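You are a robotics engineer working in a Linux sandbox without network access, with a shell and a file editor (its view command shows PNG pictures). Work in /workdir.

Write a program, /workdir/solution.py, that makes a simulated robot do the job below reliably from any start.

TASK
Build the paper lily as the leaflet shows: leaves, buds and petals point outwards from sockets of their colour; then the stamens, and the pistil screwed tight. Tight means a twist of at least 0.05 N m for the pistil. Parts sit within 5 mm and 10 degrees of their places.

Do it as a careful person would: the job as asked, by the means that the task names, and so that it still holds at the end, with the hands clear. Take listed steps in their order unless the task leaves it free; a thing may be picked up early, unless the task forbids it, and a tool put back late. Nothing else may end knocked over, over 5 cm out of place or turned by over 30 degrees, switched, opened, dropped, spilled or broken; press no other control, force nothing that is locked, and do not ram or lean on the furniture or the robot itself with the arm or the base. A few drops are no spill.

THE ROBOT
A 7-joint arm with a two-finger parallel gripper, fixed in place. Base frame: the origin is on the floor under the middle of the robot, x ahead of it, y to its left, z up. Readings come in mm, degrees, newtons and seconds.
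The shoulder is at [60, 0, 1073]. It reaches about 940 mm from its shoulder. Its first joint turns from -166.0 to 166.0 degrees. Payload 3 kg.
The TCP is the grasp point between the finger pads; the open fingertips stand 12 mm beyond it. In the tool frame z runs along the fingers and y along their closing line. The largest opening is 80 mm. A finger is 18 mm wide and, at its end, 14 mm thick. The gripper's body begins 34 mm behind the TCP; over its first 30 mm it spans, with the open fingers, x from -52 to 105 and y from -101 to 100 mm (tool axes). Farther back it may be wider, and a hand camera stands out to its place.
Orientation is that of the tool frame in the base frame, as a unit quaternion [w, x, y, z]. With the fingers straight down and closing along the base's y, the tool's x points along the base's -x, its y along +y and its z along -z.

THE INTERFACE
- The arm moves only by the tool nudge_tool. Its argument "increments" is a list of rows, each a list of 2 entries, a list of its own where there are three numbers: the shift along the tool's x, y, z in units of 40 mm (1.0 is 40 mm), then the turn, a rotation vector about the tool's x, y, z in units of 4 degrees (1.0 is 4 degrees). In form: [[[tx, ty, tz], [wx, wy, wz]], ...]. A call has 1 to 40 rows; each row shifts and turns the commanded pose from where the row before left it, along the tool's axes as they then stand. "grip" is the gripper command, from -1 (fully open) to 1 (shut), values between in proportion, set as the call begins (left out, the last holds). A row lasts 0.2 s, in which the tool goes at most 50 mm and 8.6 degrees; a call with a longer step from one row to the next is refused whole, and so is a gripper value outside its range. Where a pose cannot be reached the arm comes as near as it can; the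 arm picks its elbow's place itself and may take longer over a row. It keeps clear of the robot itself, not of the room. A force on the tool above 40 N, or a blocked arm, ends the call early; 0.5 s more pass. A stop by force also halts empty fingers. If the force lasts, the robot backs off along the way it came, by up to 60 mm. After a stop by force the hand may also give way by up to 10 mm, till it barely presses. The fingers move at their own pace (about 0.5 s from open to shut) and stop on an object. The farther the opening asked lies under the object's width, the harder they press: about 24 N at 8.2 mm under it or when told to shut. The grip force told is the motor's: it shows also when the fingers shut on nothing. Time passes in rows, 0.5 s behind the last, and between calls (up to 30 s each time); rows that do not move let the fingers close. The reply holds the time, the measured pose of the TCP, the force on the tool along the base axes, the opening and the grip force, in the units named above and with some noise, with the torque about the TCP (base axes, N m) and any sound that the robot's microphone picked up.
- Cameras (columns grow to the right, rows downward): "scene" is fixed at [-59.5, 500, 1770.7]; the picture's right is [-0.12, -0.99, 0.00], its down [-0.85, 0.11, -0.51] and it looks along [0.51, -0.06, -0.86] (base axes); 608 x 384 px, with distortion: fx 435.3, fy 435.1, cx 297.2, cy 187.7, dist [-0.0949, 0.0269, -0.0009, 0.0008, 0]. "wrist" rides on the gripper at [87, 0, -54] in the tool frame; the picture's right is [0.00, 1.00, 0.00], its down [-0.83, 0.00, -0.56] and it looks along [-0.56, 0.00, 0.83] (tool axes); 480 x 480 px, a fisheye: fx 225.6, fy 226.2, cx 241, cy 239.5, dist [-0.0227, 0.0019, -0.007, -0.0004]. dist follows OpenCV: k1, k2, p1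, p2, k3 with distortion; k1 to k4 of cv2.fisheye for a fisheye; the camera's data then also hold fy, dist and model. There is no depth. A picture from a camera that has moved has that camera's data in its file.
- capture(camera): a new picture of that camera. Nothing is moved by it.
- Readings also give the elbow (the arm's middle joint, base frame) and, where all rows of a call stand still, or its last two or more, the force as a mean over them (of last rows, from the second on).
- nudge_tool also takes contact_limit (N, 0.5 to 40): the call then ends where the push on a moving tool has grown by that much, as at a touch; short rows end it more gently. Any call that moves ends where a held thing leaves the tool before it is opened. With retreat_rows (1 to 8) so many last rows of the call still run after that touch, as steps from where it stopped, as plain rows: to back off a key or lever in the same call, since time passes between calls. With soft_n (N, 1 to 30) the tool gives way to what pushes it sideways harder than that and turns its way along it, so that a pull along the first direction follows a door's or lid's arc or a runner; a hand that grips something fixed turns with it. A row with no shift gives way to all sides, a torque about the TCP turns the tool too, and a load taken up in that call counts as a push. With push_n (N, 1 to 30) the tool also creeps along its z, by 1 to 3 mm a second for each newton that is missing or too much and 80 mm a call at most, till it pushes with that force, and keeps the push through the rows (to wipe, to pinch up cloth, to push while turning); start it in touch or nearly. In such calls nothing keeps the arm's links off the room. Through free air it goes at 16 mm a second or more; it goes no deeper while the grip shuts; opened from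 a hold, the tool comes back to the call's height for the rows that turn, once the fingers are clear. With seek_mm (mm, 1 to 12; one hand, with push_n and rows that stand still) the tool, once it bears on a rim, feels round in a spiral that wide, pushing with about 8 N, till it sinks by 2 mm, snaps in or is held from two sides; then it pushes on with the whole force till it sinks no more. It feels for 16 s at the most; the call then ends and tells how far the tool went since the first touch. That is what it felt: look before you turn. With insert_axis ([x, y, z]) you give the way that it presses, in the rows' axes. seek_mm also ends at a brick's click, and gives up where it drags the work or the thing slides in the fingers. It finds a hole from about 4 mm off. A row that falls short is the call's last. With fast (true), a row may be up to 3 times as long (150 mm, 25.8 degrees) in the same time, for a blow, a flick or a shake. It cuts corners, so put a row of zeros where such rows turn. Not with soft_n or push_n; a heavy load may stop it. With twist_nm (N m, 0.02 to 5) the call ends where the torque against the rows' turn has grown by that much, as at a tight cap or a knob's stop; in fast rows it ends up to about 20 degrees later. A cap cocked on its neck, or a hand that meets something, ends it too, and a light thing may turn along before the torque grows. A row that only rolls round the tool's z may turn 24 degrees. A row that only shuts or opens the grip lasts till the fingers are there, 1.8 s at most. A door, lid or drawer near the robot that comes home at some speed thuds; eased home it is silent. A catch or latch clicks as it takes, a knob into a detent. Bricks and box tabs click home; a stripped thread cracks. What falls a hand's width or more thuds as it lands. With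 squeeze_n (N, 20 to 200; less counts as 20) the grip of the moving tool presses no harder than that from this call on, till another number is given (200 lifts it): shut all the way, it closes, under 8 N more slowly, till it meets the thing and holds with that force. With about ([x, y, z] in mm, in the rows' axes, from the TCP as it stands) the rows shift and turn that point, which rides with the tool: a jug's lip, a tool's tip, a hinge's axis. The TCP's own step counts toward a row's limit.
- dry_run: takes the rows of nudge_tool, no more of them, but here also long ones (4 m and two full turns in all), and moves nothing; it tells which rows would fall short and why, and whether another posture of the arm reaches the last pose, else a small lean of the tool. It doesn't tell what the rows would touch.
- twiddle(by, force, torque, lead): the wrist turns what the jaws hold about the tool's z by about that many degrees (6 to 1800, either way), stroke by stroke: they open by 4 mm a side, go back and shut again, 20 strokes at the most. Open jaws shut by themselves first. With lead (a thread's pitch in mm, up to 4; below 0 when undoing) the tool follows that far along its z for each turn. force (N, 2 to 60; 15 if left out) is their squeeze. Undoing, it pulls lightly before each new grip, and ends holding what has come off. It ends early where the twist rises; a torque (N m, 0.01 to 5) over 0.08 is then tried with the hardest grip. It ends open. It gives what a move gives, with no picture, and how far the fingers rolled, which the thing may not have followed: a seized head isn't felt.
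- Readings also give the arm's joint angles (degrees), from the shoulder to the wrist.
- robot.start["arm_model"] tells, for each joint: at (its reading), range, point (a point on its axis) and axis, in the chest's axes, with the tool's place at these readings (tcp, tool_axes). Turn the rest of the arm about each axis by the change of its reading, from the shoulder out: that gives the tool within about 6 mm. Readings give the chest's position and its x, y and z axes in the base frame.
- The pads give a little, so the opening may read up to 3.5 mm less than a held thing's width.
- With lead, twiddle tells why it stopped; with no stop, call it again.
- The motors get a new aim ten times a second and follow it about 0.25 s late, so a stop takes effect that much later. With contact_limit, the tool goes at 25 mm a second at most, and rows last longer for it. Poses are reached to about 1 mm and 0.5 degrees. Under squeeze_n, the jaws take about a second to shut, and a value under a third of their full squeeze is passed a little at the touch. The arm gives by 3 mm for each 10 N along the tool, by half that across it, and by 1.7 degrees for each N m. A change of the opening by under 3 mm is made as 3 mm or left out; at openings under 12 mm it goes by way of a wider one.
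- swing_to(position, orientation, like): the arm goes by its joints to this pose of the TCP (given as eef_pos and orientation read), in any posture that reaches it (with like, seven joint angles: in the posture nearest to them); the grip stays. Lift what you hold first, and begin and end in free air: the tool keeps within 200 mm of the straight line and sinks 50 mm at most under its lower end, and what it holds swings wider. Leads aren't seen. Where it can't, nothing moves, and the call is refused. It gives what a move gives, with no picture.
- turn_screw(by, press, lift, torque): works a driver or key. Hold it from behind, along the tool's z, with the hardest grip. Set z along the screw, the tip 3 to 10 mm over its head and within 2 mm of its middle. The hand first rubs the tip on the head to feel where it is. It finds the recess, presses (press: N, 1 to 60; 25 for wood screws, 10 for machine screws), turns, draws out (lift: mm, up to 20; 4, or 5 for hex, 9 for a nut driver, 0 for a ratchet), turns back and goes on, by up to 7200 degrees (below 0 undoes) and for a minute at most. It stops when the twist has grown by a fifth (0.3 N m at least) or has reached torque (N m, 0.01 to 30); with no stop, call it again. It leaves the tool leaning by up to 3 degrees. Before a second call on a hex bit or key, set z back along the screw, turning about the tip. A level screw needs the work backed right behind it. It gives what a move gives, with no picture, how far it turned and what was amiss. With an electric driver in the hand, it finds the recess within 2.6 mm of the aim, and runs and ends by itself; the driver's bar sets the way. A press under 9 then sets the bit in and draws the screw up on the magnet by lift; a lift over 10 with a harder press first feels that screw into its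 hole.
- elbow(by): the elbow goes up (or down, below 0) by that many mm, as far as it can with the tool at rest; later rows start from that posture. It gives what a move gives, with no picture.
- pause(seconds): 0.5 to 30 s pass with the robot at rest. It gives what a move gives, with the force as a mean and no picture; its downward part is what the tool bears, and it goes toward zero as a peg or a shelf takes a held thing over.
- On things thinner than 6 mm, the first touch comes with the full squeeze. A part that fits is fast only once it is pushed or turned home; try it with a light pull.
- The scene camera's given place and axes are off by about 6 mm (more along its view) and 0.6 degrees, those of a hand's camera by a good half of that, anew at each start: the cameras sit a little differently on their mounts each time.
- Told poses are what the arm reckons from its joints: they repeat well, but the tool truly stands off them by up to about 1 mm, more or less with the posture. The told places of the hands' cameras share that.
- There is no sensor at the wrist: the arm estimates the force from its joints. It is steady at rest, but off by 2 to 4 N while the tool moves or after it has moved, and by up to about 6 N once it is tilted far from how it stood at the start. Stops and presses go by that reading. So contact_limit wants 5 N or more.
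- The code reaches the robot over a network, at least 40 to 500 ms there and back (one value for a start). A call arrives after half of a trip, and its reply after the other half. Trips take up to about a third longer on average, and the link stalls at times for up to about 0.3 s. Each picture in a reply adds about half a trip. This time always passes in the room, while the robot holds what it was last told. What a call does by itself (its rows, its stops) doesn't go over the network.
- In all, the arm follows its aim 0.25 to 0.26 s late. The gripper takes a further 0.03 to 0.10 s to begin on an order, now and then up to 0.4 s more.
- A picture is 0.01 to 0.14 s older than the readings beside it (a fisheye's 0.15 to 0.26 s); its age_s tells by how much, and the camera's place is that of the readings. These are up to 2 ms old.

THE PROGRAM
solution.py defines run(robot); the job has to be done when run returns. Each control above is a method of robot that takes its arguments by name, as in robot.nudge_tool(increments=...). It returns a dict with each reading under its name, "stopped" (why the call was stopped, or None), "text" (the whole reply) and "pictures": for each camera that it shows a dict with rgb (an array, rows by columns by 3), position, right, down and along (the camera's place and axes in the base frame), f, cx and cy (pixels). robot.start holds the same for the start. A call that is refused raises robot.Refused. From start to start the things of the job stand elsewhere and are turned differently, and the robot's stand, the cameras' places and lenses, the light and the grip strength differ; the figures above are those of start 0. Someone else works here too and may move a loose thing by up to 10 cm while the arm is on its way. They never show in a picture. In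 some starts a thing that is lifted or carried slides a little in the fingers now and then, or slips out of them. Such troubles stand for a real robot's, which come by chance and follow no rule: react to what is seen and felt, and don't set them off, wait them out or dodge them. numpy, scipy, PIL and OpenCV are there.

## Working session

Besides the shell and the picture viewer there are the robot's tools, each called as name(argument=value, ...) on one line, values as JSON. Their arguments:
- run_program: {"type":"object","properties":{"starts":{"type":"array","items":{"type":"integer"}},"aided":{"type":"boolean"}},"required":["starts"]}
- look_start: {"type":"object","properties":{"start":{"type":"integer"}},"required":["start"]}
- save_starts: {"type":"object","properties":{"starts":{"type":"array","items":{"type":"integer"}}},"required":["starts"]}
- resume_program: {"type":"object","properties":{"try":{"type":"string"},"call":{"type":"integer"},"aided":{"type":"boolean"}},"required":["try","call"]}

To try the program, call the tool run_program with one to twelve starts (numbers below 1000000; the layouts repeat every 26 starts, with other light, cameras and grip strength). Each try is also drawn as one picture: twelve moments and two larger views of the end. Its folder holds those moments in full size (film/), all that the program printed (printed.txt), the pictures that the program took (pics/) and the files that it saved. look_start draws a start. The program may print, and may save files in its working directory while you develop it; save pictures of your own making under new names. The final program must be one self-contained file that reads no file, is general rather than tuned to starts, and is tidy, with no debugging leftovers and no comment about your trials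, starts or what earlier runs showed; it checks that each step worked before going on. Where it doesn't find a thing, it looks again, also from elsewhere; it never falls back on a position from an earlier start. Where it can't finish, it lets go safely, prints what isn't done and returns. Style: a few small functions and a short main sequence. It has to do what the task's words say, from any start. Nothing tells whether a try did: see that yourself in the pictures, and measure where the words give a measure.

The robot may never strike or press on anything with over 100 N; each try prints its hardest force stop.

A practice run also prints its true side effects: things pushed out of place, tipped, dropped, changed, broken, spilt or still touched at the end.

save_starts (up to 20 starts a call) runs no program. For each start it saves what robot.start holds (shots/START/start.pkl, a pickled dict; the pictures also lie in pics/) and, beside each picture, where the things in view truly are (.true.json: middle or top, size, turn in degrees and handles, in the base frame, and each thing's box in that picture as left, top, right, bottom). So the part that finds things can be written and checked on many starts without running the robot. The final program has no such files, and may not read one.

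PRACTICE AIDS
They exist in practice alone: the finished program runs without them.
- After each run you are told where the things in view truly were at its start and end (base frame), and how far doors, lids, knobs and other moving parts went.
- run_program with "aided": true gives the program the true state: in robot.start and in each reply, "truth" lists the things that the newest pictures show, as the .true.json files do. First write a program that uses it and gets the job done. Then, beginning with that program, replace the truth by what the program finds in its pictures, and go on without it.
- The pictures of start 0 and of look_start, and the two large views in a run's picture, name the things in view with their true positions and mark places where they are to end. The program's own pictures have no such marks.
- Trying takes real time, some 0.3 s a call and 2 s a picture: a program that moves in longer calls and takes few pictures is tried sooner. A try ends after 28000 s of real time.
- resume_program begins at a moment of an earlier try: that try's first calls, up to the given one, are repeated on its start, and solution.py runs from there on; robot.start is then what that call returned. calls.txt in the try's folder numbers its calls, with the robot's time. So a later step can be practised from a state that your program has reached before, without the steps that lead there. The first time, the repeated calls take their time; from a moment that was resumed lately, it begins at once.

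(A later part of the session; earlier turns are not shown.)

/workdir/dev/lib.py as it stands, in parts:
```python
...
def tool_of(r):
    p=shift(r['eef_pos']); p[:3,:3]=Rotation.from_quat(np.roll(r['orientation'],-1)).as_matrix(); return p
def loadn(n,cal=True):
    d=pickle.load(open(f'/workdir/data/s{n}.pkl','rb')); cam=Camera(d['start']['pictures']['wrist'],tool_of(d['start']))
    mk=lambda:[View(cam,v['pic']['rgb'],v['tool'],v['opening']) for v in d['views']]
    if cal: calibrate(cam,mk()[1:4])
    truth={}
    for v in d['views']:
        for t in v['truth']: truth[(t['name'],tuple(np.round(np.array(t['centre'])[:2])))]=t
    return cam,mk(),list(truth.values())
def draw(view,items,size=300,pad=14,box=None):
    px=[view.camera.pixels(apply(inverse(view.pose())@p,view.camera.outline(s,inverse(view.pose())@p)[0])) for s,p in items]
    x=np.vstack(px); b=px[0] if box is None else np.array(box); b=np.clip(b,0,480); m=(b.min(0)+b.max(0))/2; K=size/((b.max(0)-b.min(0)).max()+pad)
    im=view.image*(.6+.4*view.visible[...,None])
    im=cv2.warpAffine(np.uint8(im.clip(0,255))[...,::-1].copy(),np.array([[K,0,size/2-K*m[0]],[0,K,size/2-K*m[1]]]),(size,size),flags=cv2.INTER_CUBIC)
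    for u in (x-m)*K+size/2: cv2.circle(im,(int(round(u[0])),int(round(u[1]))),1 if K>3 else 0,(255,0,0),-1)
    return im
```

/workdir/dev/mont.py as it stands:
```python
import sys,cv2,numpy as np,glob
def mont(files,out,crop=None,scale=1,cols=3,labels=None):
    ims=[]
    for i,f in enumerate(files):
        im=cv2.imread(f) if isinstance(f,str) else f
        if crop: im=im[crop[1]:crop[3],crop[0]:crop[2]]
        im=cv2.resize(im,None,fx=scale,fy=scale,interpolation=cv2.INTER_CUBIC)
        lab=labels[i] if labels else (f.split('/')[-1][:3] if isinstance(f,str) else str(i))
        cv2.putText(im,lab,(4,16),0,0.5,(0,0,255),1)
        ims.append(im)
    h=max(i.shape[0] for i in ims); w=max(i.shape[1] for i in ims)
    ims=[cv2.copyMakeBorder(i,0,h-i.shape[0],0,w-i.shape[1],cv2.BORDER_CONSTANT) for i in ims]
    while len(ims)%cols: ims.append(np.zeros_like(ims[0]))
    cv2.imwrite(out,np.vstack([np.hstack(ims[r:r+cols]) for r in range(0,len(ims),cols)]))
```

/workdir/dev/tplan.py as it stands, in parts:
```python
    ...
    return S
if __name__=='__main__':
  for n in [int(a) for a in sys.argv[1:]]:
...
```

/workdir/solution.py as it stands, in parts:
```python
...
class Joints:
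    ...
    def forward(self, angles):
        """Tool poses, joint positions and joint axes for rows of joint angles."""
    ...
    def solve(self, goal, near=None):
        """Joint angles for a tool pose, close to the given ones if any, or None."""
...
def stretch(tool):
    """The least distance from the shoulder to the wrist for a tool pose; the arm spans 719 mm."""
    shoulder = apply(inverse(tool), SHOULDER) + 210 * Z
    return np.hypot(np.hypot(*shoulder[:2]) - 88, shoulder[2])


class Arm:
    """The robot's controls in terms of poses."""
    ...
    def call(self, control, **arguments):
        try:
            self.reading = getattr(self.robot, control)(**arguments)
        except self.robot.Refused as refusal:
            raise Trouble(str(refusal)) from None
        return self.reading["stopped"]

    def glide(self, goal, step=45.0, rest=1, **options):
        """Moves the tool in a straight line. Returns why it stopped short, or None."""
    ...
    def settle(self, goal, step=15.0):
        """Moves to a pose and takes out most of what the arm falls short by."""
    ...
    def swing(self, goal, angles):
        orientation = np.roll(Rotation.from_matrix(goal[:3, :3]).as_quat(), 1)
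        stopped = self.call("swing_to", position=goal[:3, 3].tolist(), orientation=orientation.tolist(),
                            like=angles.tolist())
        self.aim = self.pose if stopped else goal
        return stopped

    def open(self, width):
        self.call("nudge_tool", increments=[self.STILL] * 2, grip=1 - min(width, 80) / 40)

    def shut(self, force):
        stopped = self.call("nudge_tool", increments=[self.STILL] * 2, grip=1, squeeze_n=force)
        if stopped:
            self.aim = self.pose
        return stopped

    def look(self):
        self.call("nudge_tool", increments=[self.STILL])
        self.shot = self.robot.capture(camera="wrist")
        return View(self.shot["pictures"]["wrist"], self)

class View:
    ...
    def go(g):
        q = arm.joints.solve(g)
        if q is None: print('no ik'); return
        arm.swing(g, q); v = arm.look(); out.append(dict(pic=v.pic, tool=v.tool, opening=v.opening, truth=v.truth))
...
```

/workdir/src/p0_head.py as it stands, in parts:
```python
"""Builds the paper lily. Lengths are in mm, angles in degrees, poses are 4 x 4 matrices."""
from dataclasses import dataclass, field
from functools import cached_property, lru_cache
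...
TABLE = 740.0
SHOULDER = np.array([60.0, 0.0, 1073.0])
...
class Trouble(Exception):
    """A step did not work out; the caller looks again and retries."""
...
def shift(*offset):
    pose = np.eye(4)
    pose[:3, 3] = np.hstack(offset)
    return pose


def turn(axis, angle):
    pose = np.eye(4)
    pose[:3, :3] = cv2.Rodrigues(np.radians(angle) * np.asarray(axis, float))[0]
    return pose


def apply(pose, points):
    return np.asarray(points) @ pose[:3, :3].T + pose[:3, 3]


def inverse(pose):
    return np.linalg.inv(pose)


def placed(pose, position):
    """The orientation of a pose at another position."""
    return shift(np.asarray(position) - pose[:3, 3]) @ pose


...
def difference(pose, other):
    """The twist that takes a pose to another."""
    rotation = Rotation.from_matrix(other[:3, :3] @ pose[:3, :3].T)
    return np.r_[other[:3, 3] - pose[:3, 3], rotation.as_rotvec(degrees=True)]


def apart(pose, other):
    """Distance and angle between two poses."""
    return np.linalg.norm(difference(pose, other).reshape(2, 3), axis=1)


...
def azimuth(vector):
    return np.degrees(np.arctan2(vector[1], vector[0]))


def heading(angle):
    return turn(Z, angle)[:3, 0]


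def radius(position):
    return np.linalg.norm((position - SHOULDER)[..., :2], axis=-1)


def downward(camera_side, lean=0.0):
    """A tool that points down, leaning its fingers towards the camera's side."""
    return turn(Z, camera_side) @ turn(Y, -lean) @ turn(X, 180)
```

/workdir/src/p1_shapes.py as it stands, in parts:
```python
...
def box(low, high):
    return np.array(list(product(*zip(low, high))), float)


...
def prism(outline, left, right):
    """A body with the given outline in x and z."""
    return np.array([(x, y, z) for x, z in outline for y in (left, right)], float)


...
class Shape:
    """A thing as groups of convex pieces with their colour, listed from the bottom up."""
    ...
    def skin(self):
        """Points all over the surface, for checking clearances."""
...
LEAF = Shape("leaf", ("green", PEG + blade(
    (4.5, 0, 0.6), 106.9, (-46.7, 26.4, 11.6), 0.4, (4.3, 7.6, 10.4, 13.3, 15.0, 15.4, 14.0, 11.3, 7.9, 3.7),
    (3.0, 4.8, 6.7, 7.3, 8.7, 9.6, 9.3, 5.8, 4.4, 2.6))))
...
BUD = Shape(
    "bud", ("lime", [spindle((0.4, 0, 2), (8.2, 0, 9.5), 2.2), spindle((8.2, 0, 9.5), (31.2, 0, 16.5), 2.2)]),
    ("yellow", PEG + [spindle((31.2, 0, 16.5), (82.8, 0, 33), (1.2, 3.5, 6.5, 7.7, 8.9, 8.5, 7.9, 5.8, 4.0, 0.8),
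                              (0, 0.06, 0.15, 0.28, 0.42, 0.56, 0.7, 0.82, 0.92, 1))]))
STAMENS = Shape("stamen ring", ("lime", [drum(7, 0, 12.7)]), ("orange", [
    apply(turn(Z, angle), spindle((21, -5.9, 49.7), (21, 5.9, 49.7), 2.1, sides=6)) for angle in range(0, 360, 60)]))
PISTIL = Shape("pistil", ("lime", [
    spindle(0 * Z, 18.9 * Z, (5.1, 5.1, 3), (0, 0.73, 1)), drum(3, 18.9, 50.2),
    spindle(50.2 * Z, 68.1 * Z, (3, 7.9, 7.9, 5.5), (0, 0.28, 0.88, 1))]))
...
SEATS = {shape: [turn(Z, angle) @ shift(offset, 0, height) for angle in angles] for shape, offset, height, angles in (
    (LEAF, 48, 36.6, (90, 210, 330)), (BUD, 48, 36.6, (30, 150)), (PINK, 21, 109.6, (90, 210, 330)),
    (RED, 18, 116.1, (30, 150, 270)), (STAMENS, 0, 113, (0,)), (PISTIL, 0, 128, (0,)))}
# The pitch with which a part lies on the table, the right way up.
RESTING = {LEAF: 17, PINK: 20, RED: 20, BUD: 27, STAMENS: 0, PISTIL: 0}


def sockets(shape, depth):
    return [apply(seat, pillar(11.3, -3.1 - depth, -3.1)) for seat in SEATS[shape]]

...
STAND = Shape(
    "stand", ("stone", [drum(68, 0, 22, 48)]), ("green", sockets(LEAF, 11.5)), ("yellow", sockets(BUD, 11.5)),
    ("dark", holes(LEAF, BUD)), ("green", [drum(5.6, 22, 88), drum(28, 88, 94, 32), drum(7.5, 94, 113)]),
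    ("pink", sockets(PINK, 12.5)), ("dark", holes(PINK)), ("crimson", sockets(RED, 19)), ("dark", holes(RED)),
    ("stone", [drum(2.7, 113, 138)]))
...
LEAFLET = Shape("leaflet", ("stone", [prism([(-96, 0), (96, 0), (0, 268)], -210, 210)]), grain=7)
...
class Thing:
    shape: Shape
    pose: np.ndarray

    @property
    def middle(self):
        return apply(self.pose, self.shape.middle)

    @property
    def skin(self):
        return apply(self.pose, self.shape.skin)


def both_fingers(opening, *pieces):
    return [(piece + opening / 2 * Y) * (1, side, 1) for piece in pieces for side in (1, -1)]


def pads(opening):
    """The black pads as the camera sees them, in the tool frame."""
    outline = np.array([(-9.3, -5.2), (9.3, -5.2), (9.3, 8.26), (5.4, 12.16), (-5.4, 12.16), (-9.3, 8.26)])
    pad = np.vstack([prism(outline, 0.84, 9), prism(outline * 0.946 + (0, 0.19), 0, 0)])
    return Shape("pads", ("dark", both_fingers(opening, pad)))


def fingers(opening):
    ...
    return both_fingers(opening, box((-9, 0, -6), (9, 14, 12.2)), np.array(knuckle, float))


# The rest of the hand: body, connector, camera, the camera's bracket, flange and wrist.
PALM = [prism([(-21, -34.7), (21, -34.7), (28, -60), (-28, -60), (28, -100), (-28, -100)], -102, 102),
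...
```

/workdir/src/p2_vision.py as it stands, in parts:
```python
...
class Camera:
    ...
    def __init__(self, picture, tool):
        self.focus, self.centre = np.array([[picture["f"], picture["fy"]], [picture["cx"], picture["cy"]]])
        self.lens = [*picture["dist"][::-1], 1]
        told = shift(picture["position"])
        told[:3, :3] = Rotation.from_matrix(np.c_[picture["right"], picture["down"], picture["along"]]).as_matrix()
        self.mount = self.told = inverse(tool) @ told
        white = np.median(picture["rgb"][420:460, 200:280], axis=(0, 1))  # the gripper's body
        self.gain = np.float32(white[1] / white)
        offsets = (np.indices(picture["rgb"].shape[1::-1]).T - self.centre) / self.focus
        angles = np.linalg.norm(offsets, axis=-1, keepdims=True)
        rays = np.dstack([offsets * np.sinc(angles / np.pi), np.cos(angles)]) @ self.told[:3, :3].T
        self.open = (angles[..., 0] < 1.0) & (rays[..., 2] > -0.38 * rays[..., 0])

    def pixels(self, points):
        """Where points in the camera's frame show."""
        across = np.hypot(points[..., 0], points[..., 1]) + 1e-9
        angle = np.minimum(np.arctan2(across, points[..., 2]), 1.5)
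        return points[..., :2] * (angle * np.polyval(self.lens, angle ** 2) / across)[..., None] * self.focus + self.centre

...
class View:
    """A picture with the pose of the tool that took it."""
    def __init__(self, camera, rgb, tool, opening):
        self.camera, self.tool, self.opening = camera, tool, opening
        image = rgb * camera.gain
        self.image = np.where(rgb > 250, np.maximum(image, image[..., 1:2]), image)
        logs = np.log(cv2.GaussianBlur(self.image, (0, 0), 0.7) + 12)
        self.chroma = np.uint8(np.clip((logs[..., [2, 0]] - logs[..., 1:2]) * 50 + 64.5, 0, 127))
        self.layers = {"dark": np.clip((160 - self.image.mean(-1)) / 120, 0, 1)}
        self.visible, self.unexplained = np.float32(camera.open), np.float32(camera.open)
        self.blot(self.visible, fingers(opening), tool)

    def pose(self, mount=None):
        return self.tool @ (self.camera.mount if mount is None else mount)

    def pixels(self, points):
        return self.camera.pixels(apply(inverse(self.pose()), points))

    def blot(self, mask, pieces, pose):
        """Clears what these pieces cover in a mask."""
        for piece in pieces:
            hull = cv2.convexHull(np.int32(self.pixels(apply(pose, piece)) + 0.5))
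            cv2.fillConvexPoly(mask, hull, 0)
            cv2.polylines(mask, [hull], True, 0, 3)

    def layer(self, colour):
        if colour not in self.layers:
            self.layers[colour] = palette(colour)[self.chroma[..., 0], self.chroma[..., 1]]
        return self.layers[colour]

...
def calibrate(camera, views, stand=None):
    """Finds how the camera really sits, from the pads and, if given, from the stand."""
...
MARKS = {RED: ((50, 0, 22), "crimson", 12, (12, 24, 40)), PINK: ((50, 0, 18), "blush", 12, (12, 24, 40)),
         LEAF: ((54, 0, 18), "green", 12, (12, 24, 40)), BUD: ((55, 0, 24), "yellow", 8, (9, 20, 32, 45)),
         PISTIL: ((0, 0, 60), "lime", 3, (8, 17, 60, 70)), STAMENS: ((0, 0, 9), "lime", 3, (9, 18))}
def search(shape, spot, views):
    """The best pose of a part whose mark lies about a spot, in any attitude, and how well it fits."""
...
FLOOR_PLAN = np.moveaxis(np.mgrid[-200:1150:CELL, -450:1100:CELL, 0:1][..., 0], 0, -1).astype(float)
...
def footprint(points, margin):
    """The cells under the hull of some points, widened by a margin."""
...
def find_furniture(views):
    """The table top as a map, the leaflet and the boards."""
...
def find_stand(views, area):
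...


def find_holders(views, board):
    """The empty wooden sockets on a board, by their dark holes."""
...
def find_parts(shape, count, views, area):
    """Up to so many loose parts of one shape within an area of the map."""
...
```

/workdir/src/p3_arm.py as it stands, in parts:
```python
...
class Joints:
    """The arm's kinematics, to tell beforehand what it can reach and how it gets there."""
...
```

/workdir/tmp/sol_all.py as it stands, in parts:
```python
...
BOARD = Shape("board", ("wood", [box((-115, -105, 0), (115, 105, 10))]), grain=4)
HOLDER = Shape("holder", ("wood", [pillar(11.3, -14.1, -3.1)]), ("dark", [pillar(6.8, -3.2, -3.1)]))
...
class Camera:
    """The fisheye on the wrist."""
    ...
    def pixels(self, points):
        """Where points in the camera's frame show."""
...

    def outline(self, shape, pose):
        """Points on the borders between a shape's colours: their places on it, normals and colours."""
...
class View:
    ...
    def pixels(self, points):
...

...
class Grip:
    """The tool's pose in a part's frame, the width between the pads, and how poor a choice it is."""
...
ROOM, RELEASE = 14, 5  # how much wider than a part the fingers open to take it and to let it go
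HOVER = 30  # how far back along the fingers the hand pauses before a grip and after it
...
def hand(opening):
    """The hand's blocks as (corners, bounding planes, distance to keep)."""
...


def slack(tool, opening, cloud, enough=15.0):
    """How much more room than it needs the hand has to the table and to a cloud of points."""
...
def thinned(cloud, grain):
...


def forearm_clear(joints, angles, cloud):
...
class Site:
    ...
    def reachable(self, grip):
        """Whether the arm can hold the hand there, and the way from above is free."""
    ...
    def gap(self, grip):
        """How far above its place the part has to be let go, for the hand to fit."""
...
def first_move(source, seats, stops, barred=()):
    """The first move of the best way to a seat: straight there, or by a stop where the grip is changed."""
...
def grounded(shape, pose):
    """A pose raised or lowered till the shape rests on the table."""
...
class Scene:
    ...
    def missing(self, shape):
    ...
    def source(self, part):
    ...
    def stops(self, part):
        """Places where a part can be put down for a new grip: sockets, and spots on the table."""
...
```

```bash
cd /workdir && cat > src/p6_job.py <<'E'


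# ---------------------------------------------------------------- getting about

def raised(tool, height):
    """A tool pose at another height, drawn in as far as the arm's reach asks for."""
    tool = shift(0, 0, height - tool[2, 3]) @ tool
    while tool[2, 3] > 950 and stretch(tool) > 705:
        tool = shift(-5 * heading(azimuth(tool[:3, 3] - SHOULDER))) @ tool
    return tool


def crossing(arm, goal, height):
    """Tool poses across the table at a height, turning as the joints do, and the joint angles on the way."""
    start, end = raised(arm.aim, height), raised(goal, height)
    here, there = arm.joints.solve(start, arm.angles), arm.joints.solve(end, arm.joints.solve(goal))
    if here is None or there is None:
        return [], []
    count = int(max(apart(start, end)[0] / 40, abs(there - here).max() / 7)) + 2
    angles = np.linspace(here, there, count)
    poses = map(placed, arm.joints.forward(angles)[0], np.linspace(start[:3, 3], end[:3, 3], count))
    return [start, *list(poses)[1:-1], end], angles


def travel(arm, scene, goal, lowest=TABLE):
    """Moves the hand up, across and down to a pose, keeping as low as there is room."""
    cloud = thinned(scene.cloud(), 8)
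    obstacles = cKDTree(cloud)

    def clear(tool, angles):
        load = apply(tool @ arm.held.pose, arm.held.shape.corners) if arm.held else tool[None, :3, 3]
        return (slack(tool, arm.opening, cloud) >= 15 and forearm_clear(arm.joints, angles, cloud)
                and load[:, 2].min() > TABLE + 15 and obstacles.query(load)[0].min() > 18)
    for height in np.arange(max(arm.aim[2, 3], goal[2, 3], lowest), 1200, 25):
        path, angles = crossing(arm, goal, height)
        if path and all(map(clear, path, angles)):
            break
    else:
        raise Trouble("no free way for the hand")
    if height > arm.aim[2, 3] + 1:
        arm.go(path[0], step=30)
    if arm.glide(*path[1:]) or arm.joints.solve(goal, arm.angles) is None:
        arm.go(raised(arm.aim, max(height, 1000)))
        arm.swing(raised(goal, max(height, 1000)), angles[-1])
    if apart(arm.aim, goal)[0] > 1:
        arm.go(goal, step=30)


def look_at(arm, scene, spot, side, offset):
    """A view of a spot from above, with the camera off it by an offset and on about the given side of the hand."""
    cloud = thinned(scene.cloud(), 8)
    for height, swivel, lean in product(range(160, 440, 40), (0, 40, -40, 90, -90, 180), (15, 30, 0)):
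        tool = downward(side + swivel, lean)
        tool = placed(tool, spot + offset + height * Z - tool[:3, :3] @ arm.camera.mount[:3, 3])
        if slack(tool, arm.opening, cloud, 25) >= 25 and stretch(tool) < 700:
            angles = arm.joints.solve(tool)
            if angles is not None and forearm_clear(arm.joints, angles, cloud):
                travel(arm, scene, tool)
                return arm.look()
    raise Trouble("no place to look from")


def look_twice(arm, scene, spot):
    side = azimuth(spot - SHOULDER)
    return [look_at(arm, scene, spot, side, offset * heading(side + 90)) for offset in (-55, 55)]


# ---------------------------------------------------------------- keeping track of things

def fit(thing, views, hiders, doubt, reaches=(6, 4, 3, 2, 1.5)):
    """Refines a thing's pose, leaving out what the things in front of it may cover."""
    views = [view.behind(hiders) for view in views]
    return refine(thing.shape, thing.pose, views, doubt, reaches)


def locate_stand(arm, scene):
    """Measures the stand from four sides, and the camera's place with it."""
    spot, before = scene.stand.pose[:3, 3], scene.stand.pose
    sides = azimuth(spot - SHOULDER) + np.array([-20, -100, -180, -265])
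    views = [look_at(arm, scene, spot + 90 * Z, side, 75 * heading(side)) for side in sides]
    calibrate(arm.camera, [view.behind(scene.mounted) for view in views], scene.stand)
    for part in scene.mounted:
        part.pose = scene.stand.pose @ inverse(before) @ part.pose


def gather(scene, shapes, views, area):
    """Adds the parts within an area that are not accounted for."""
    for view, thing in product(views, [scene.stand, *scene.loose, *scene.mounted]):
        view.blot(view.unexplained, thing.shape.pieces, thing.pose)
    for shape in shapes:
        count = scene.missing(shape) - sum(part.shape is shape for part in scene.loose)
        scene.loose += find_parts(shape, count, views, area) if count else []


def survey(arm, scene):
    """Looks over the whole table and finds everything on it."""
    views = []
    for reach, side in ((510, 100), (510, 73), (510, 45), (510, 17), (510, -10),
                        (720, -8), (720, 18), (720, 45), (720, 72), (720, 98)):
        travel(arm, scene, placed(downward(side - 8, 25), SHOULDER + reach * heading(side) - 13 * Z))
        views.append(arm.look())
    calibrate(arm.camera, views)
    scene.top, leaflet, boards = find_furniture(views)
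    scene.furniture, scene.loose = [leaflet, *boards], []
    area = footprint(FLOOR_PLAN[scene.top], 30) & ~footprint(leaflet.skin, 5)
    for view in views:
        view.blot(view.visible, [LEAFLET.skin], leaflet.pose)
    scene.stand = Thing(STAND, find_stand(views, scene.top & area)[0])
    gather(scene, MARKS, views, area)
    scene.holders = [holder for board in boards for holder in find_holders(views, board)]
    locate_stand(arm, scene)


def inspect(arm, scene, part):
    """Measures a loose part from close by. If it is not there, it is sought nearby and the step starts anew."""
    views = look_twice(arm, scene, part.middle)
    pose, quality = refine(part.shape, part.pose, views, (6, 20), (10, 6, 4, 3, 2, 1.5))
    if quality < 0.7:
        pose, quality = max((pose, quality), search(part.shape, apply(pose, MARKS[part.shape][0]), views),
                            key=lambda found: found[1])
    if quality > 0.45:
        part.pose = pose
        return views
    scene.loose.remove(part)
    views += [look_at(arm, scene, part.middle + 120 * Z, side, 70 * heading(side))
              for side in azimuth(part.middle - SHOULDER) + np.array([-60, 60])]
    gather(scene, [part.shape], views, footprint(part.middle[None], 170))
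    raise Trouble(f"the {part.shape.name} is not where it was")


def see_held(arm):
    """Measures how the part sits in the fingers."""
    view, part = arm.look(), arm.held
    if arm.opening < 3:
        raise Trouble(f"the {part.shape.name} slipped out of the fingers")
    fits = [refine(part.shape, part.pose, [view], doubt, reaches, view.tool)
            for doubt, reaches in (((1.5, 4), (6, 4, 3, 2, 1.5)), ((4, 15), (16, 12, 8, 5, 3, 2, 1.5)))]
    part.pose, quality = fits[fits[1][1] > fits[0][1] + 0.08]
    return view


# ---------------------------------------------------------------- handling parts

def pick(arm, scene, part, grip, views):
    arm.open(grip.width + ROOM)
    travel(arm, scene, part.pose @ grip.tool @ shift(0, 0, -HOVER))
    view = arm.look()
    if refine(part.shape, part.pose, [view], (2, 4))[1] < 0.3:
        raise Trouble(f"the {part.shape.name} is not under the fingers")
    part.pose = refine(part.shape, part.pose, views + [view], (2, 4), (4, 3, 2, 1.5))[0]
    arm.settle(part.pose @ grip.tool @ shift(0, 0, -14))
    arm.settle(part.pose @ grip.tool, contact_limit=8)
    arm.shut(20 if part.shape in (BUD, STAMENS) else 25)
    scene.loose.remove(part)
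    arm.held, part.pose = part, inverse(arm.pose) @ part.pose
    if abs(arm.opening - grip.width) > 4:
        raise Trouble(f"the fingers missed the {part.shape.name}")
    arm.go(shift(0, 0, 20) @ arm.aim, step=5)
    arm.go(shift(0, 0, 20) @ arm.aim, step=15)
    see_held(arm)


def held_grip(arm):
    return Grip(inverse(arm.held.pose), arm.opening + 0.5, 0)


def let_go(arm, scene):
    """Opens the fingers a little, backs away along them and returns the part."""
    part, arm.held = arm.held, None
    part.pose = arm.pose @ part.pose
    scene.loose.append(part)
    arm.open(max(arm.opening + RELEASE + 0.5, 13))
    arm.go(arm.aim @ shift(0, 0, -HOVER), step=8)
    return part


def aim_at(arm, scene, site):
    """Brings the held part over its socket and measures both there. Returns where the part has to go."""
    base, lead, views = site.base, LEADS.get(site.shape, 11), []
    for offset in (shift(0, 0, lead + 60), shift(0, 0, lead + 11)):
        goal = offset @ site.pose @ held_grip(arm).tool
        travel(arm, scene, goal) if not views else arm.settle(goal)
        view = see_held(arm)
        views.append(view.behind(scene.mounted + [Thing(site.shape, view.tool @ arm.held.pose)]))
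        pose, quality = refine(base.shape, base.pose, views, (1.5, 1.5, 0.4, 0.05, 0.05, 1), (4, 3, 2, 1.5))
    return pose @ inverse(base.pose) @ site.pose


def insert(arm, scene, site):
    """Lowers the held part into a socket or on to the stud, feeling about the rim till it sinks."""
    seat, lead = aim_at(arm, scene, site), LEADS.get(site.shape, 11)
    across, along = (heading(azimuth(arm.aim[:3, 1]) + angle) for angle in (0, 90))
    for x, y in ((0, 0), (1, 0), (-1, 0), (0, 1), (0, -1), (1, 1), (-1, -1), (1, -1), (-1, 1), (2, 0), (-2, 0)):
        tool = shift(2.2 * (x * along + y * across)) @ seat @ held_grip(arm).tool
        arm.settle(shift(0, 0, lead + 3.5) @ tool)
        arm.glide(shift(0, 0, max(site.gap(held_grip(arm)) - 1.5, 0) if site.gap(held_grip(arm)) < 8 else 5) @ tool, step=1.5, contact_limit=6)
        see_held(arm)
        offset = difference(seat, arm.pose @ arm.held.pose)
        if offset[2] < lead - 4 and np.linalg.norm(offset[:2]) < 3:
            return seat
        arm.go(shift(0, 0, lead + 3.5 - offset[2]) @ arm.aim, step=5)
    raise Trouble(f"the {site.shape.name} does not go in")


def lay(arm, scene, site):
    """Lowers the held part on to the table."""
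    travel(arm, scene, shift(0, 0, 40) @ site.pose @ held_grip(arm).tool)
    see_held(arm)
    grip = held_grip(arm)
    arm.glide(shift(0, 0, min(site.gap(grip), 25)) @ site.pose @ grip.tool, step=5, contact_limit=6)


def put(arm, scene, sites):
    """Puts the held part at the first of some sites that its grip allows, and checks where it ends."""
    grip = held_grip(arm)
    site = next((site for site in sites if site.put(grip) < np.inf and site.reachable(grip)), None)
    if site is None:
        raise Trouble(f"there is no place for the {arm.held.shape.name}")
    seat = insert(arm, scene, site) if site.base else lay(arm, scene, site)
    part = let_go(arm, scene)
    part.pose = site.pose if seat is None else seat
    return part, site


def seated(arm, scene, part):
    """Whether a part that was just let go sits in its place."""
    views = [arm.look()]
    arm.go(shift(0, 0, 50) @ arm.aim)
    views.append(arm.look())
    pose, quality = refine(part.shape, part.pose, views, (1, 1, 3, 4, 4, 4))
    distance, angle = apart(part.pose, pose)
    part.pose = pose
    return quality > 0.35 and distance < 3.5 and angle < 9


def drag(arm, scene, part):
    """Draws a part to a better place with the shut fingertips."""
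    raise Trouble("no drag")


def recover(arm, scene):
    """Gets the hand empty and clear after a step went wrong."""
    arm.glide(shift(0, 0, 25) @ arm.aim, step=10)
    if arm.held and arm.opening > 3:
        part, arm.held = arm.held, arm.held
        put(arm, scene, sorted((stop for stop in scene.stops(Thing(part.shape, arm.pose @ part.pose)) if not stop.base),
                               key=lambda stop: stop.put(held_grip(arm))))
    elif arm.held:
        part, arm.held = arm.held, None
        part.pose = grounded(part.shape, arm.pose @ part.pose)
        scene.loose.append(part)


def bring(arm, scene, part):
    """Takes a part one move nearer to its seat."""
    views = inspect(arm, scene, part)
    seats = scene.seats(part)
    move = first_move(scene.source(part), seats, scene.stops(part), part.barred)
    if not move.grip:
        return drag(arm, scene, part)
    part.barred.append(move.grip)
    pick(arm, scene, part, move.grip, views)
    part, site = put(arm, scene, [move.target, *seats])
    part.barred.clear()
    if site in seats and part.shape is PISTIL:
        tighten(arm, scene, part)
    if site in seats and seated(arm, scene, part):
        scene.loose.remove(part)
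        scene.mounted.append(part)


def tighten(arm, scene, part):
    arm.open(30)
    goal = placed(downward(azimuth(arm.aim[:3, 0])), part.pose[:3, 3] + 68 * Z)
    arm.go(shift(0, 0, 25) @ goal)
    arm.settle(goal, contact_limit=8)
    for _ in range(4):
        if "torque" in (arm.call("twiddle", by=720, force=15, torque=0.1, lead=1) or ""):
            break
    arm.aim = arm.pose
    arm.open(30)
    arm.go(shift(0, 0, 30) @ arm.aim, step=10)


def build(arm, scene, shape):
    """Mounts all parts of one shape."""
    for _ in range(5 * scene.missing(shape) + 3):
        if not scene.missing(shape):
            return
        try:
            parts = [part for part in scene.loose if part.shape is shape]
            if parts:
                bring(arm, scene, min(parts, key=lambda part: (len(part.barred) // 2, radius(part.middle) > 780,
                                                               apart(part.pose, arm.aim)[0])))
        except Trouble:
            recover(arm, scene)


def run(robot):
    arm = Arm(robot)
    scene = Scene(arm.joints)
    survey(arm, scene)
    for shape in SEATS:
        build(arm, scene, shape)
    arm.go(shift(0, 0, 60) @ arm.aim)
E
python3 - <<'E'
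s=open('/workdir/src/p1_shapes.py').read()
s=s.replace('''PISTIL: 0}

''','''PISTIL: 0}
# How far above its seat a part meets the stud; pegs meet their socket's rim 11 mm above it.
LEADS = {STAMENS: 25, PISTIL: 10}

''',1)
s=s.replace('''    pose: np.ndarray

    @property
    def middle''','''    pose: np.ndarray
    barred: list = field(default_factory=list)  # the grips that have failed on it

    @property
    def middle''')
open('/workdir/src/p1_shapes.py','w').write(s)
s=open('/workdir/src/p2_vision.py').read()
s=s.replace('''    def layer(self, colour):''','''    def behind(self, things):
        """This view without what some things cover."""
        view = copy(self)
        view.visible = self.visible.copy()
        for thing in things:
            view.blot(view.visible, thing.shape.pieces, thing.pose)
        return view

    def layer(self, colour):''')
open('/workdir/src/p2_vision.py','w').write(s)
s=open('/workdir/src/p0_head.py').read()
s=s.replace("from dataclasses","from copy import copy\nfrom dataclasses")
open('/workdir/src/p0_head.py','w').write(s)
E
cat > dev/tail.py <<'E'


# ======== development hooks (not part of the final program)
import pickle as _pk, time as _time, traceback as _tb, sys as _sys
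_L = open('log.txt', 'w'); _V = []; _F = []; _S = {'n': 0, 'arm': None, 'depth': 0, 'scene': None}; _t0 = _time.process_time()
def _eul(p): return ' '.join('%.1f' % v for v in np.r_[p[:3, 3], Rotation.from_matrix(p[:3, :3]).as_euler('ZYX', degrees=True)])
def _v(a): return ' '.join('%.1f' % v for v in np.ravel(a))
def _log(*a):
    print('c%d' % _S['n'], '  ' * _S['depth'], *a, file=_L, flush=True)
def _desc(g, sh):
    e = Rotation.from_matrix(((turn(Y, 17.7) if sh is BUD else np.eye(4)) @ g.tool @ turn(X, 180))[:3, :3]).as_euler('XYZ', degrees=True)
    return 'r%.0fl%.0f%s' % (e[0], e[1], 'i' if abs(e[2]) > 90 else 'o')
_call = Arm.call
def _c(self, control, **k):
    _S['n'] += 1; _S['arm'] = self
    r = _call(self, control, **k)
    if r or 'squeeze_n' in k or control != 'nudge_tool':
        _log(control, {a: b for a, b in k.items() if a in ('contact_limit', 'squeeze_n', 'by')}, 'op %.1f' % self.opening, 'F', _v(self.reading['contact_force']), (r or '')[:90])
    return r
Arm.call = _c
_look = Arm.look
def _l(self):
    v = _look(self); _S['n'] += 1; v.n = len(_V)
    _V.append(dict(rgb=v.rgb, tool=v.tool, opening=v.opening, mount=self.camera.mount, call=_S['n'], angles=self.angles)); return v
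Arm.look = _l
_vi = View.__init__
def _i(self, camera, rgb, tool, opening): _vi(self, camera, rgb, tool, opening); self.rgb = rgb
View.__init__ = _i
_refine = refine
def refine(shape, pose, views, doubt=(6, 10), reaches=(6, 4, 3, 2, 1.5), frame=np.eye(4)):
    p, q = _refine(shape, pose, views, doubt, reaches, frame); who = _sys._getframe(1)
    while who.f_code.co_name.startswith('<'): who = who.f_back
    who = who.f_code.co_name
    if who not in ('search', 'find_holders', 'find_stand', 'find_furniture'):
        _log('f%d' % len(_F), who, shape.name, 'v', *[v.n for v in views], 'q %.2f' % q, 'd', _v(difference(pose, p)))
        _F.append((shape.name, frame @ pose, frame @ p, [v.n for v in views], q, who))
    return p, q
def _wrap(name, before=None, after=None):
    f = globals().get(name)
    if f is None: return
    def g(*a, **k):
        if before: _log(name, before(*a, **k))
        _S['depth'] += 1
        try: r = f(*a, **k)
        finally: _S['depth'] -= 1
        if after: _log(name, '->', after(r, *a, **k))
        return r
    globals()[name] = g
_ti = Trouble.__init__
def _tr(self, *a): _ti(self, *a); _log('TROUBLE', *a); _S.setdefault('tr', []).append('c%d %s' % (_S['n'], str(a[0])[:60]))
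Trouble.__init__ = _tr
def _site(s): return '%s(%s)' % (s.base.shape.name if s.base else 'table', _eul(s.pose))
def _snap(scene):
    _S.setdefault('scenes', []).append((_S['n'], [(k, t.shape.name, t.pose.copy()) for k in ('furniture', 'holders', 'loose', 'mounted') for t in getattr(scene, k)] + [('stand', 'stand', scene.stand.pose.copy())], scene.top)); return ''
_wrap('bring', lambda arm, sc, p, *a: '=== %s %s r%d cpu%d' % (p.shape.name, _eul(p.pose), radius(p.pose[:3, 3]), _time.process_time() - _t0) + _snap(sc))
_wrap('inspect', None, lambda r, arm, sc, p: _eul(p.pose) + ' low %.1f' % (p.skin[:, 2].min() - TABLE) + _snap(sc))
_wrap('first_move', None, lambda m, src, *a: 'none' if not m.grip else '%.1f %s %s gap %.1f' % (m.cost, _desc(m.grip, src.shape), _site(m.target), m.target.gap(m.grip)))
_wrap('pick', None, lambda r, arm, sc, p, g, v: 'held-plan ' + _v(difference(inverse(g.tool), arm.held.pose)))
_wrap('insert', lambda arm, sc, s: _site(s) + ' gap %.1f' % s.gap(held_grip(arm)), lambda r, arm, sc, s: 'off ' + _v(difference(r, arm.pose @ arm.held.pose)))
_wrap('lay', lambda arm, sc, s: _site(s))
_wrap('seated', None, lambda r, *a: r)
_wrap('recover', lambda *a: '')
_wrap('drag', lambda *a: '')
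_wrap('survey', None, lambda r, arm, sc, *a: 'stand %s loose %d holders %d' % (_eul(sc.stand.pose), len(sc.loose), len(sc.holders)) + _snap(sc))
_si = Scene.__init__
def _s(self, *a): _si(self, *a); _S['scene'] = self
Scene.__init__ = _s
_run = run
def run(robot):
    try: _run(robot)
    except Exception: _log(_tb.format_exc()); print(_tb.format_exc()[-400:])
    sc = _S['scene']; _snap(sc)
    print('mounted', len(sc.mounted), 'calls', _S['n'], 'cpu %d' % (_time.process_time() - _t0), 'troubles', len(_S.get('tr', [])), _S.get('tr', [])[:4])
    _pk.dump(dict(views=_V, fits=_F, scenes=_S['scenes'], start=dict(robot.start)), open('dump.pkl', 'wb'))
E
cat > mk <<'E'
#!/bin/bash
cd /workdir; cat src/p*.py > solution.py; [ "$1" = final ] || cat dev/tail.py $1 >> solution.py; python3 -m py_compile solution.py && wc -l solution.py
E
chmod +x mk; cat > tmp/only.py <<'E'
_b = build
def build(arm, scene, shape):
    if shape in (LEAF, BUD): _b(arm, scene, shape)
E
./mk tmp/only.py
```

```text
1367 solution.py
```

run_program(starts=[11], aided=true)

```text
start 11: the program ran to its end; ended at 126 s after 65 calls; force stops 0; side effects: lily leaf is still touched; picture: runs/019_start11/film.png
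truly, at the start (base frame, mm): flower stand middle [573.0, 395.0, 809.0], turned -130.0 degrees; paper leaf middle [120.0, 576.0, 749.0], turned 6.0 degrees; paper leaf middle [433.0, 594.0, 745.0], turned 121.0 degrees; paper leaf middle [301.0, 309.0, 745.0], turned -78.0 degrees; paper bud middle [932.0, 46.0, 747.0], turned -169.0 degrees; paper bud middle [766.0, -119.0, 747.0], turned 168.0 degrees; pink petal middle [416.0, 428.0, 745.0], turned -111.0 degrees; pink petal middle [187.0, 731.0, 745.0], turned 171.0 degrees; pink petal middle [347.0, 711.0, 745.0], turned -65.0 degrees; red petal middle [462.0, 262.0, 746.0], turned 20.0 degrees; red petal middle [811.0, 282.0, 746.0], turned 75.0 degrees; red petal middle [581.0, 7.0, 746.0], turned 112.0 degrees; stamen ring middle [673.0, 139.0, 775.0], turned 102.0 degrees; pistil middle [629.0, 85.0, 783.0], turned -135.0 degrees
truly, at the end (base frame, mm): flower stand middle [573.0, 395.0, 809.0], turned -130.0 degrees; paper leaf middle [120.0, 576.0, 749.0], turned 6.0 degrees; paper leaf middle [433.0, 594.0, 784.0], turned 122.0 degrees; paper leaf middle [301.0, 309.0, 745.0], turned -78.0 degrees; paper bud middle [932.0, 46.0, 747.0], turned -169.0 degrees; paper bud middle [766.0, -119.0, 747.0], turned 168.0 degrees; pink petal middle [416.0, 428.0, 745.0], turned -111.0 degrees; pink petal middle [187.0, 731.0, 745.0], turned 171.0 degrees; red petal middle [462.0, 262.0, 746.0], turned 20.0 degrees; red petal middle [811.0, 282.0, 746.0], turned 75.0 degrees; red petal middle [581.0, 7.0, 746.0], turned 112.0 degrees; stamen ring middle [673.0, 139.0, 775.0], turned 102.0 degrees; pistil middle [629.0, 85.0, 783.0], turned -135.0 degrees; leaflet middle [633.0, 668.0, 873.0], turned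 -49.0 degrees; peg board middle [247.0, 530.0, 750.0], turned -45.0 degrees

  File "solution.py", line 1334, in g
    try: r = f(*a, **k)
             ~^^^^^^^^^
  File "solution.py", line 1145, in pick
    see_held(arm)
    ~~~~~~~~^^^^^
  File "solution.py", line 1123, in see_held
    part.pose, quality = fits[fits[1][1] > fits[0][1] + 0.08]
                         ~~~~^^^^^^^^^^^^^^^^^^^^^^^^^^^^^^^^
TypeError: list indices must be integers or slices, not numpy.bool

mounted 0 calls 65 cpu 17 troubles 0 []
```

```bash
cd /workdir && sed -i 's/fits\[fits\[1\]\[1\] > fits\[0\]\[1\] + 0.08\]/fits[1] if fits[1][1] > fits[0][1] + 0.08 else fits[0]/' src/p6_job.py && ./mk tmp/only.py; cat runs/019_start11/log.txt | head -20; tail -3 runs/019_start11/calls.txt
cat > dev/show.py <<'E'
from lib import *
SHP={s.name:s for s in [*MARKS,STAND,HOLDER,BOARD,LEAFLET]}
def load(run):
    d=pickle.load(open(glob.glob(f'/workdir/runs/{run}*')[0]+'/dump.pkl','rb')); s=d['start']
    def view(i):
        v=d['views'][i]; cam=Camera(s['pictures']['wrist'],tool_of(s)); cam.mount=v['mount']
        return View(cam,v['rgb'],v['tool'],v['opening'])
    return d,view
def scene_at(d,call):
    n,things,top=[s for s in d['scenes'] if s[0]<=call][-1]
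    S=Scene(Joints(d['start'])); S.top=top
    for k,name,p in things:
        if k=='stand': S.stand=Thing(STAND,p)
        else: getattr(S,k).append(Thing(SHP[name],p))
    return S
def sheet(ims,cols,name='tmp/a.png'):
    while len(ims)%cols: ims.append(ims[0]*0)
    cv2.imwrite('/workdir/'+name,np.vstack([np.hstack(ims[i:i+cols]) for i in range(0,len(ims),cols)]))
if __name__=='__main__':
    d,view=load(sys.argv[1]); ims=[]; size=int(os.environ.get('S',330))
    for a in sys.argv[2:]:
        if a[0]=='v': ims.append(cv2.resize(d['views'][int(a[1:])]['rgb'][...,::-1],(size,size),interpolation=cv2.INTER_AREA)); cv2.putText(ims[-1],a,(3,14),0,.5,(0,0,255),1); continue
        f,_,k=a[1:].partition('.'); name,p0,p,vs,q,who=d['fits'][int(f)]
        for i in ([vs[int(k)]] if k else vs):
            ims.append(draw(view(i),[(SHP[name],p)],size,pad=int(os.environ.get('P',24)))); cv2.putText(ims[-1],f'f{f} v{i} {who} {q:.2f}',(3,14),0,.5,(0,0,255),1)
    sheet(ims,min(len(ims),int(os.environ.get('C',4))))
E
./py dev/show.py 019 f0 f1 f3 v17
```

```text
1367 solution.py
c45  survey -> stand 572.2 394.4 738.8 -130.2 -0.1 0.1 loose 13 holders 11
c45  bring === leaf 460.4 551.5 752.7 121.9 17.1 0.5 r681 cpu16
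c53      f0 inspect leaf v 14 15 q 0.94 d -1.2 -1.1 1.2 -0.2 -0.0 -0.2
c53    inspect -> 459.2 550.4 754.0 121.7 17.3 0.7 low -1.7
c53    first_move -> 1.6 r8l18i stand(608.9 363.5 775.4 -40.2 -0.1 -0.1) gap 0.0
c58      f1 pick leaf v 16 q 0.96 d -0.0 -0.2 -0.7 0.9 0.3 -0.3
c58      f2 pick leaf v 14 15 16 q 0.94 d 0.1 -0.1 -0.3 0.0 0.3 -0.0
c61      nudge_tool {'squeeze_n': 25} op 8.1 F -1.2 -0.8 3.8 
c65      f3 see_held leaf v 17 q 0.38 d -0.1 1.4 0.1 -5.4 -4.3 3.6
c65      f4 see_held leaf v 17 q 0.41 d -0.7 0.8 -0.6 -9.4 0.4 6.5
c65  Traceback (most recent call last):
  File "solution.py", line 1360, in run
    try: _run(robot)
         ~~~~^^^^^^^
  File "solution.py", line 1289, in run
    build(arm, scene, shape)
    ~~~~~^^^^^^^^^^^^^^^^^^^
  File "solution.py", line 1367, in build
    if shape in (LEAF, BUD): _b(arm, scene, shape)
                             ~~^^^^^^^^^^^^^^^^^^^
63 124.3 s nudge_tool
64 125.3 s nudge_tool
65 125.5 s capture
```

View /workdir/tmp/a.png

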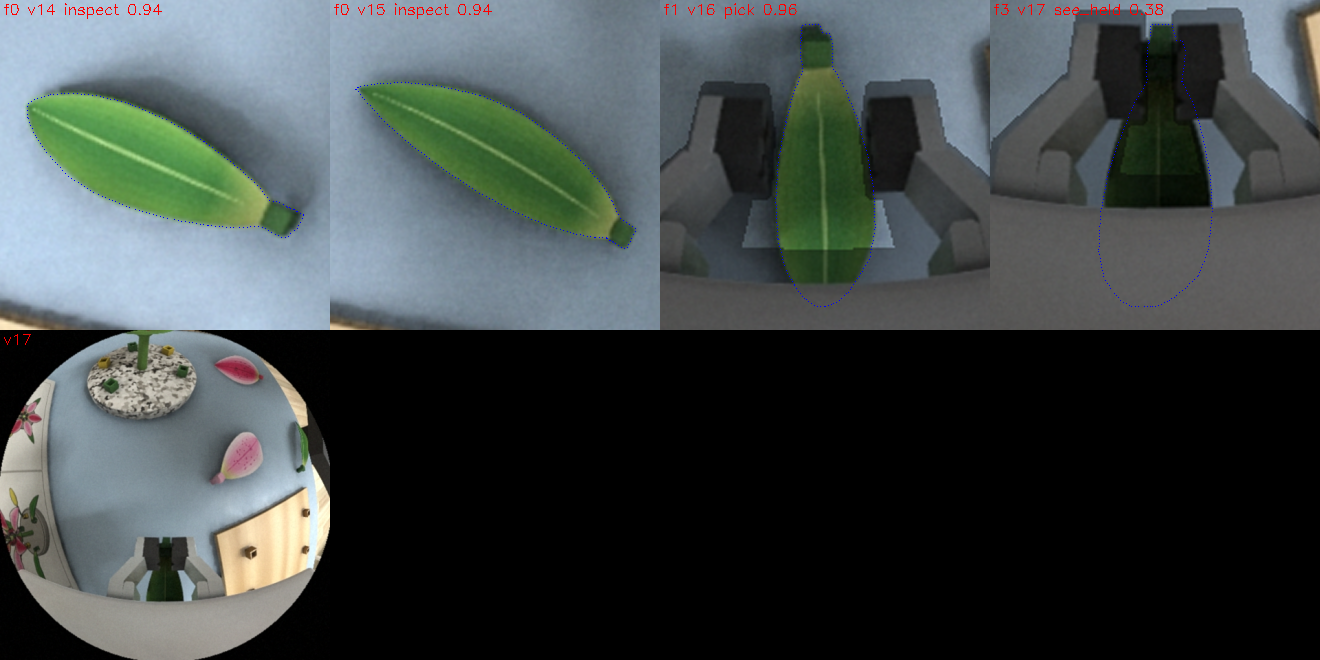

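```bash
cd /workdir && cat > tmp/t5.py <<'E'
from show import *
d,view=load('019'); v=view(17)
im=np.uint8(255*(v.image.clip(0,255)/255)**.6)[280:410,170:310,::-1]
a=cv2.resize(im,None,fx=5,fy=5,interpolation=cv2.INTER_CUBIC); b=a.copy()
m=cv2.resize(v.visible[280:410,170:310],None,fx=5,fy=5,interpolation=cv2.INTER_NEAREST); b[m<.5]=b[m<.5]//2+np.uint8([60,0,60])
p=inverse(v.pose())@d['fits'][3][1]
for u in v.camera.pixels(apply(p,v.camera.outline(LEAF,p)[0])): cv2.circle(b,tuple(np.int32((u-(170,280)+.5)*5)),1,(0,0,255),-1)
cv2.imwrite('tmp/a.png',np.hstack([a,b]))
E
./py tmp/t5.py
```

```text
(no output)
```

View /workdir/tmp/a.png

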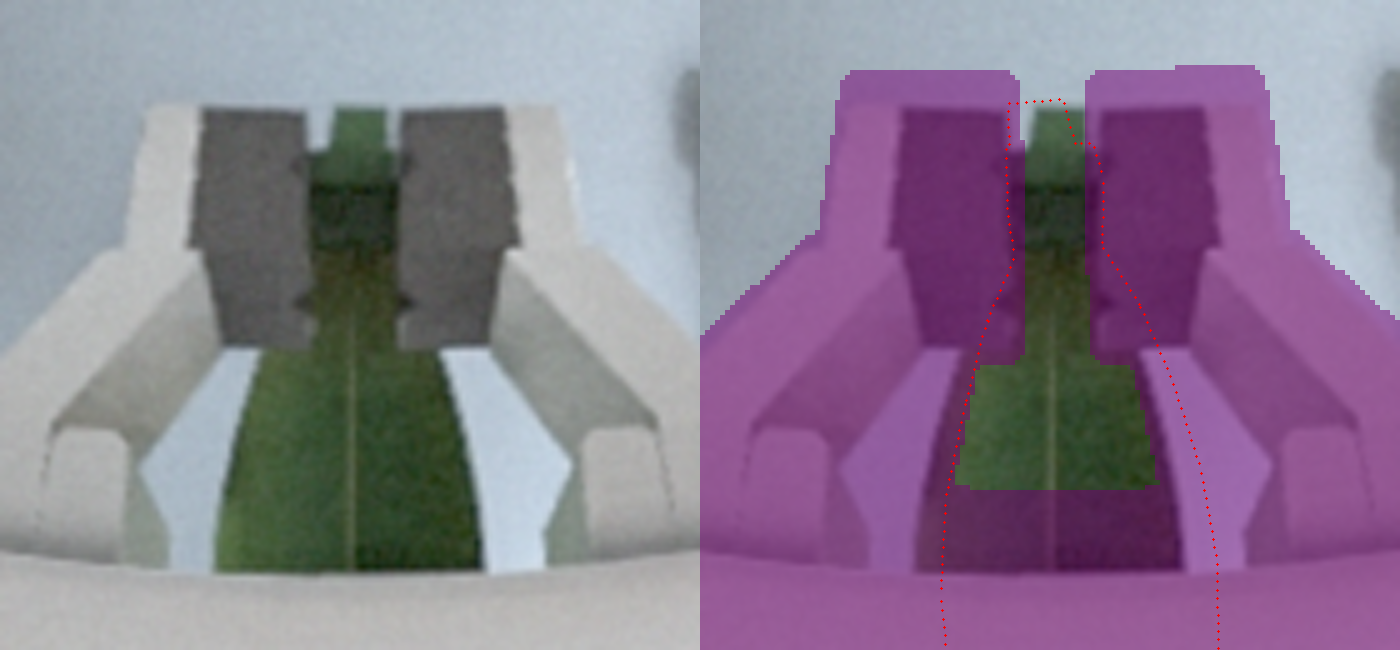

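```bash
cd /workdir && python3 - <<'E'
s=open('src/p1_shapes.py').read()
a=s.index('def pads(opening)'); b=s.index('# The rest of the hand')
s=s[:a]+'''PAD = np.array([(-9.3, -5.2), (9.3, -5.2), (9.3, 8.26), (5.4, 12.16), (-5.4, 12.16), (-9.3, 8.26)])


def pads(opening):
    """The black pads as the camera sees them, in the tool frame."""
    pad = np.vstack([prism(PAD, 0.84, 9), prism(PAD * 0.946 + (0, 0.19), 0, 0)])
    return Shape("pads", ("dark", both_fingers(opening, pad)))


def knuckles(opening):
    links = [((8, -5.2), (14.5, -5.2), (14, -18), (26, -18)), ((14, -18), (27, -18), (11, -24), (11, -35), (27, -35))]
    return both_fingers(opening, *(np.array([(x, y, z) for x in (-10, 10) for y, z in link]) for link in links))


def screen(opening):
    """The parts of the hand that block the camera's view."""
    body = [prism([(21, -34.7), (28, -50), (60, -52)], y, y + 20) for y in range(-100, 100, 20)]
    return both_fingers(opening, prism(PAD, 0, 14)) + knuckles(opening) + body


def fingers(opening):
    return both_fingers(opening, box((-9, 0, -6), (9, 14, 12.2))) + knuckles(opening)


'''+s[b:]
open('src/p1_shapes.py','w').write(s)

s=open('src/p2_vision.py').read()
a=s.index('        offsets = (np.indices'); b=s.index('    def pixels(self, points):\n        """Where')
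s=s[:a]+'''        self.open = np.linalg.norm((np.indices(picture["rgb"].shape[1::-1]).T - self.centre) / self.focus, axis=-1) < 1

'''+s[b:]
s=s.replace('''        told = shift(picture["position"])
        told[:3, :3] = Rotation.from_matrix(np.c_[picture["right"], picture["down"], picture["along"]]).as_matrix()
        self.mount = self.told = inverse(tool) @ told
''','''        told = shift(picture["position"])
        told[:3, :3] = Rotation.from_matrix(np.c_[picture["right"], picture["down"], picture["along"]]).as_matrix()
        self.mount = inverse(tool) @ told
''')
s=s.replace('''        self.visible, self.unexplained = np.float32(camera.open), np.float32(camera.open)
        self.blot(self.visible, fingers(opening), tool)
''','''        self.unexplained = np.float32(camera.open)

    @cached_property
    def visible(self):
        mask = np.float32(self.camera.open)
        self.blot(mask, screen(self.opening), self.tool)
        return mask
''')
s=s.replace("cv2.polylines(mask, [hull], True, 0, 3)","cv2.polylines(mask, [hull], True, 0, 2)")
open('src/p2_vision.py','w').write(s)
E
cat >> tmp/t5.py <<'E'
v=view(15); im=np.uint8(v.image.clip(0,255))[...,::-1].copy(); im[v.visible<.5]=im[v.visible<.5]//2+np.uint8([60,0,60])
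cv2.imwrite('tmp/a.png',np.hstack([b,cv2.resize(im,(650,650))]))
E
./py tmp/t5.py
```

```text
Traceback (most recent call last):
  File "/workdir/tmp/t5.py", line 5, in <module>
    m=cv2.resize(v.visible[280:410,170:310],None,fx=5,fy=5,interpolation=cv2.INTER_NEAREST); b[m<.5]=b[m<.5]//2+np.uint8([60,0,60])
                 ^^^^^^^^^
  File "/workdir/tmp/sol_all.py", line 366, in visible
    self.blot(mask, screen(self.opening), self.tool)
    ~~~~~~~~~^^^^^^^^^^^^^^^^^^^^^^^^^^^^^^^^^^^^^^^
  File "/workdir/tmp/sol_all.py", line 379, in blot
    cv2.fillConvexPoly(mask, hull, 0)
    ~~~~~~~~~~~~~~~~~~^^^^^^^^^^^^^^^
cv2.error: OpenCV(4.12.0) :-1: error: (-5:Bad argument) in function 'fillConvexPoly'
> Overload resolution failed:
>  - Layout of the output array img is incompatible with cv::Mat
>  - Expected Ptr<cv::UMat> for argument 'img'
```

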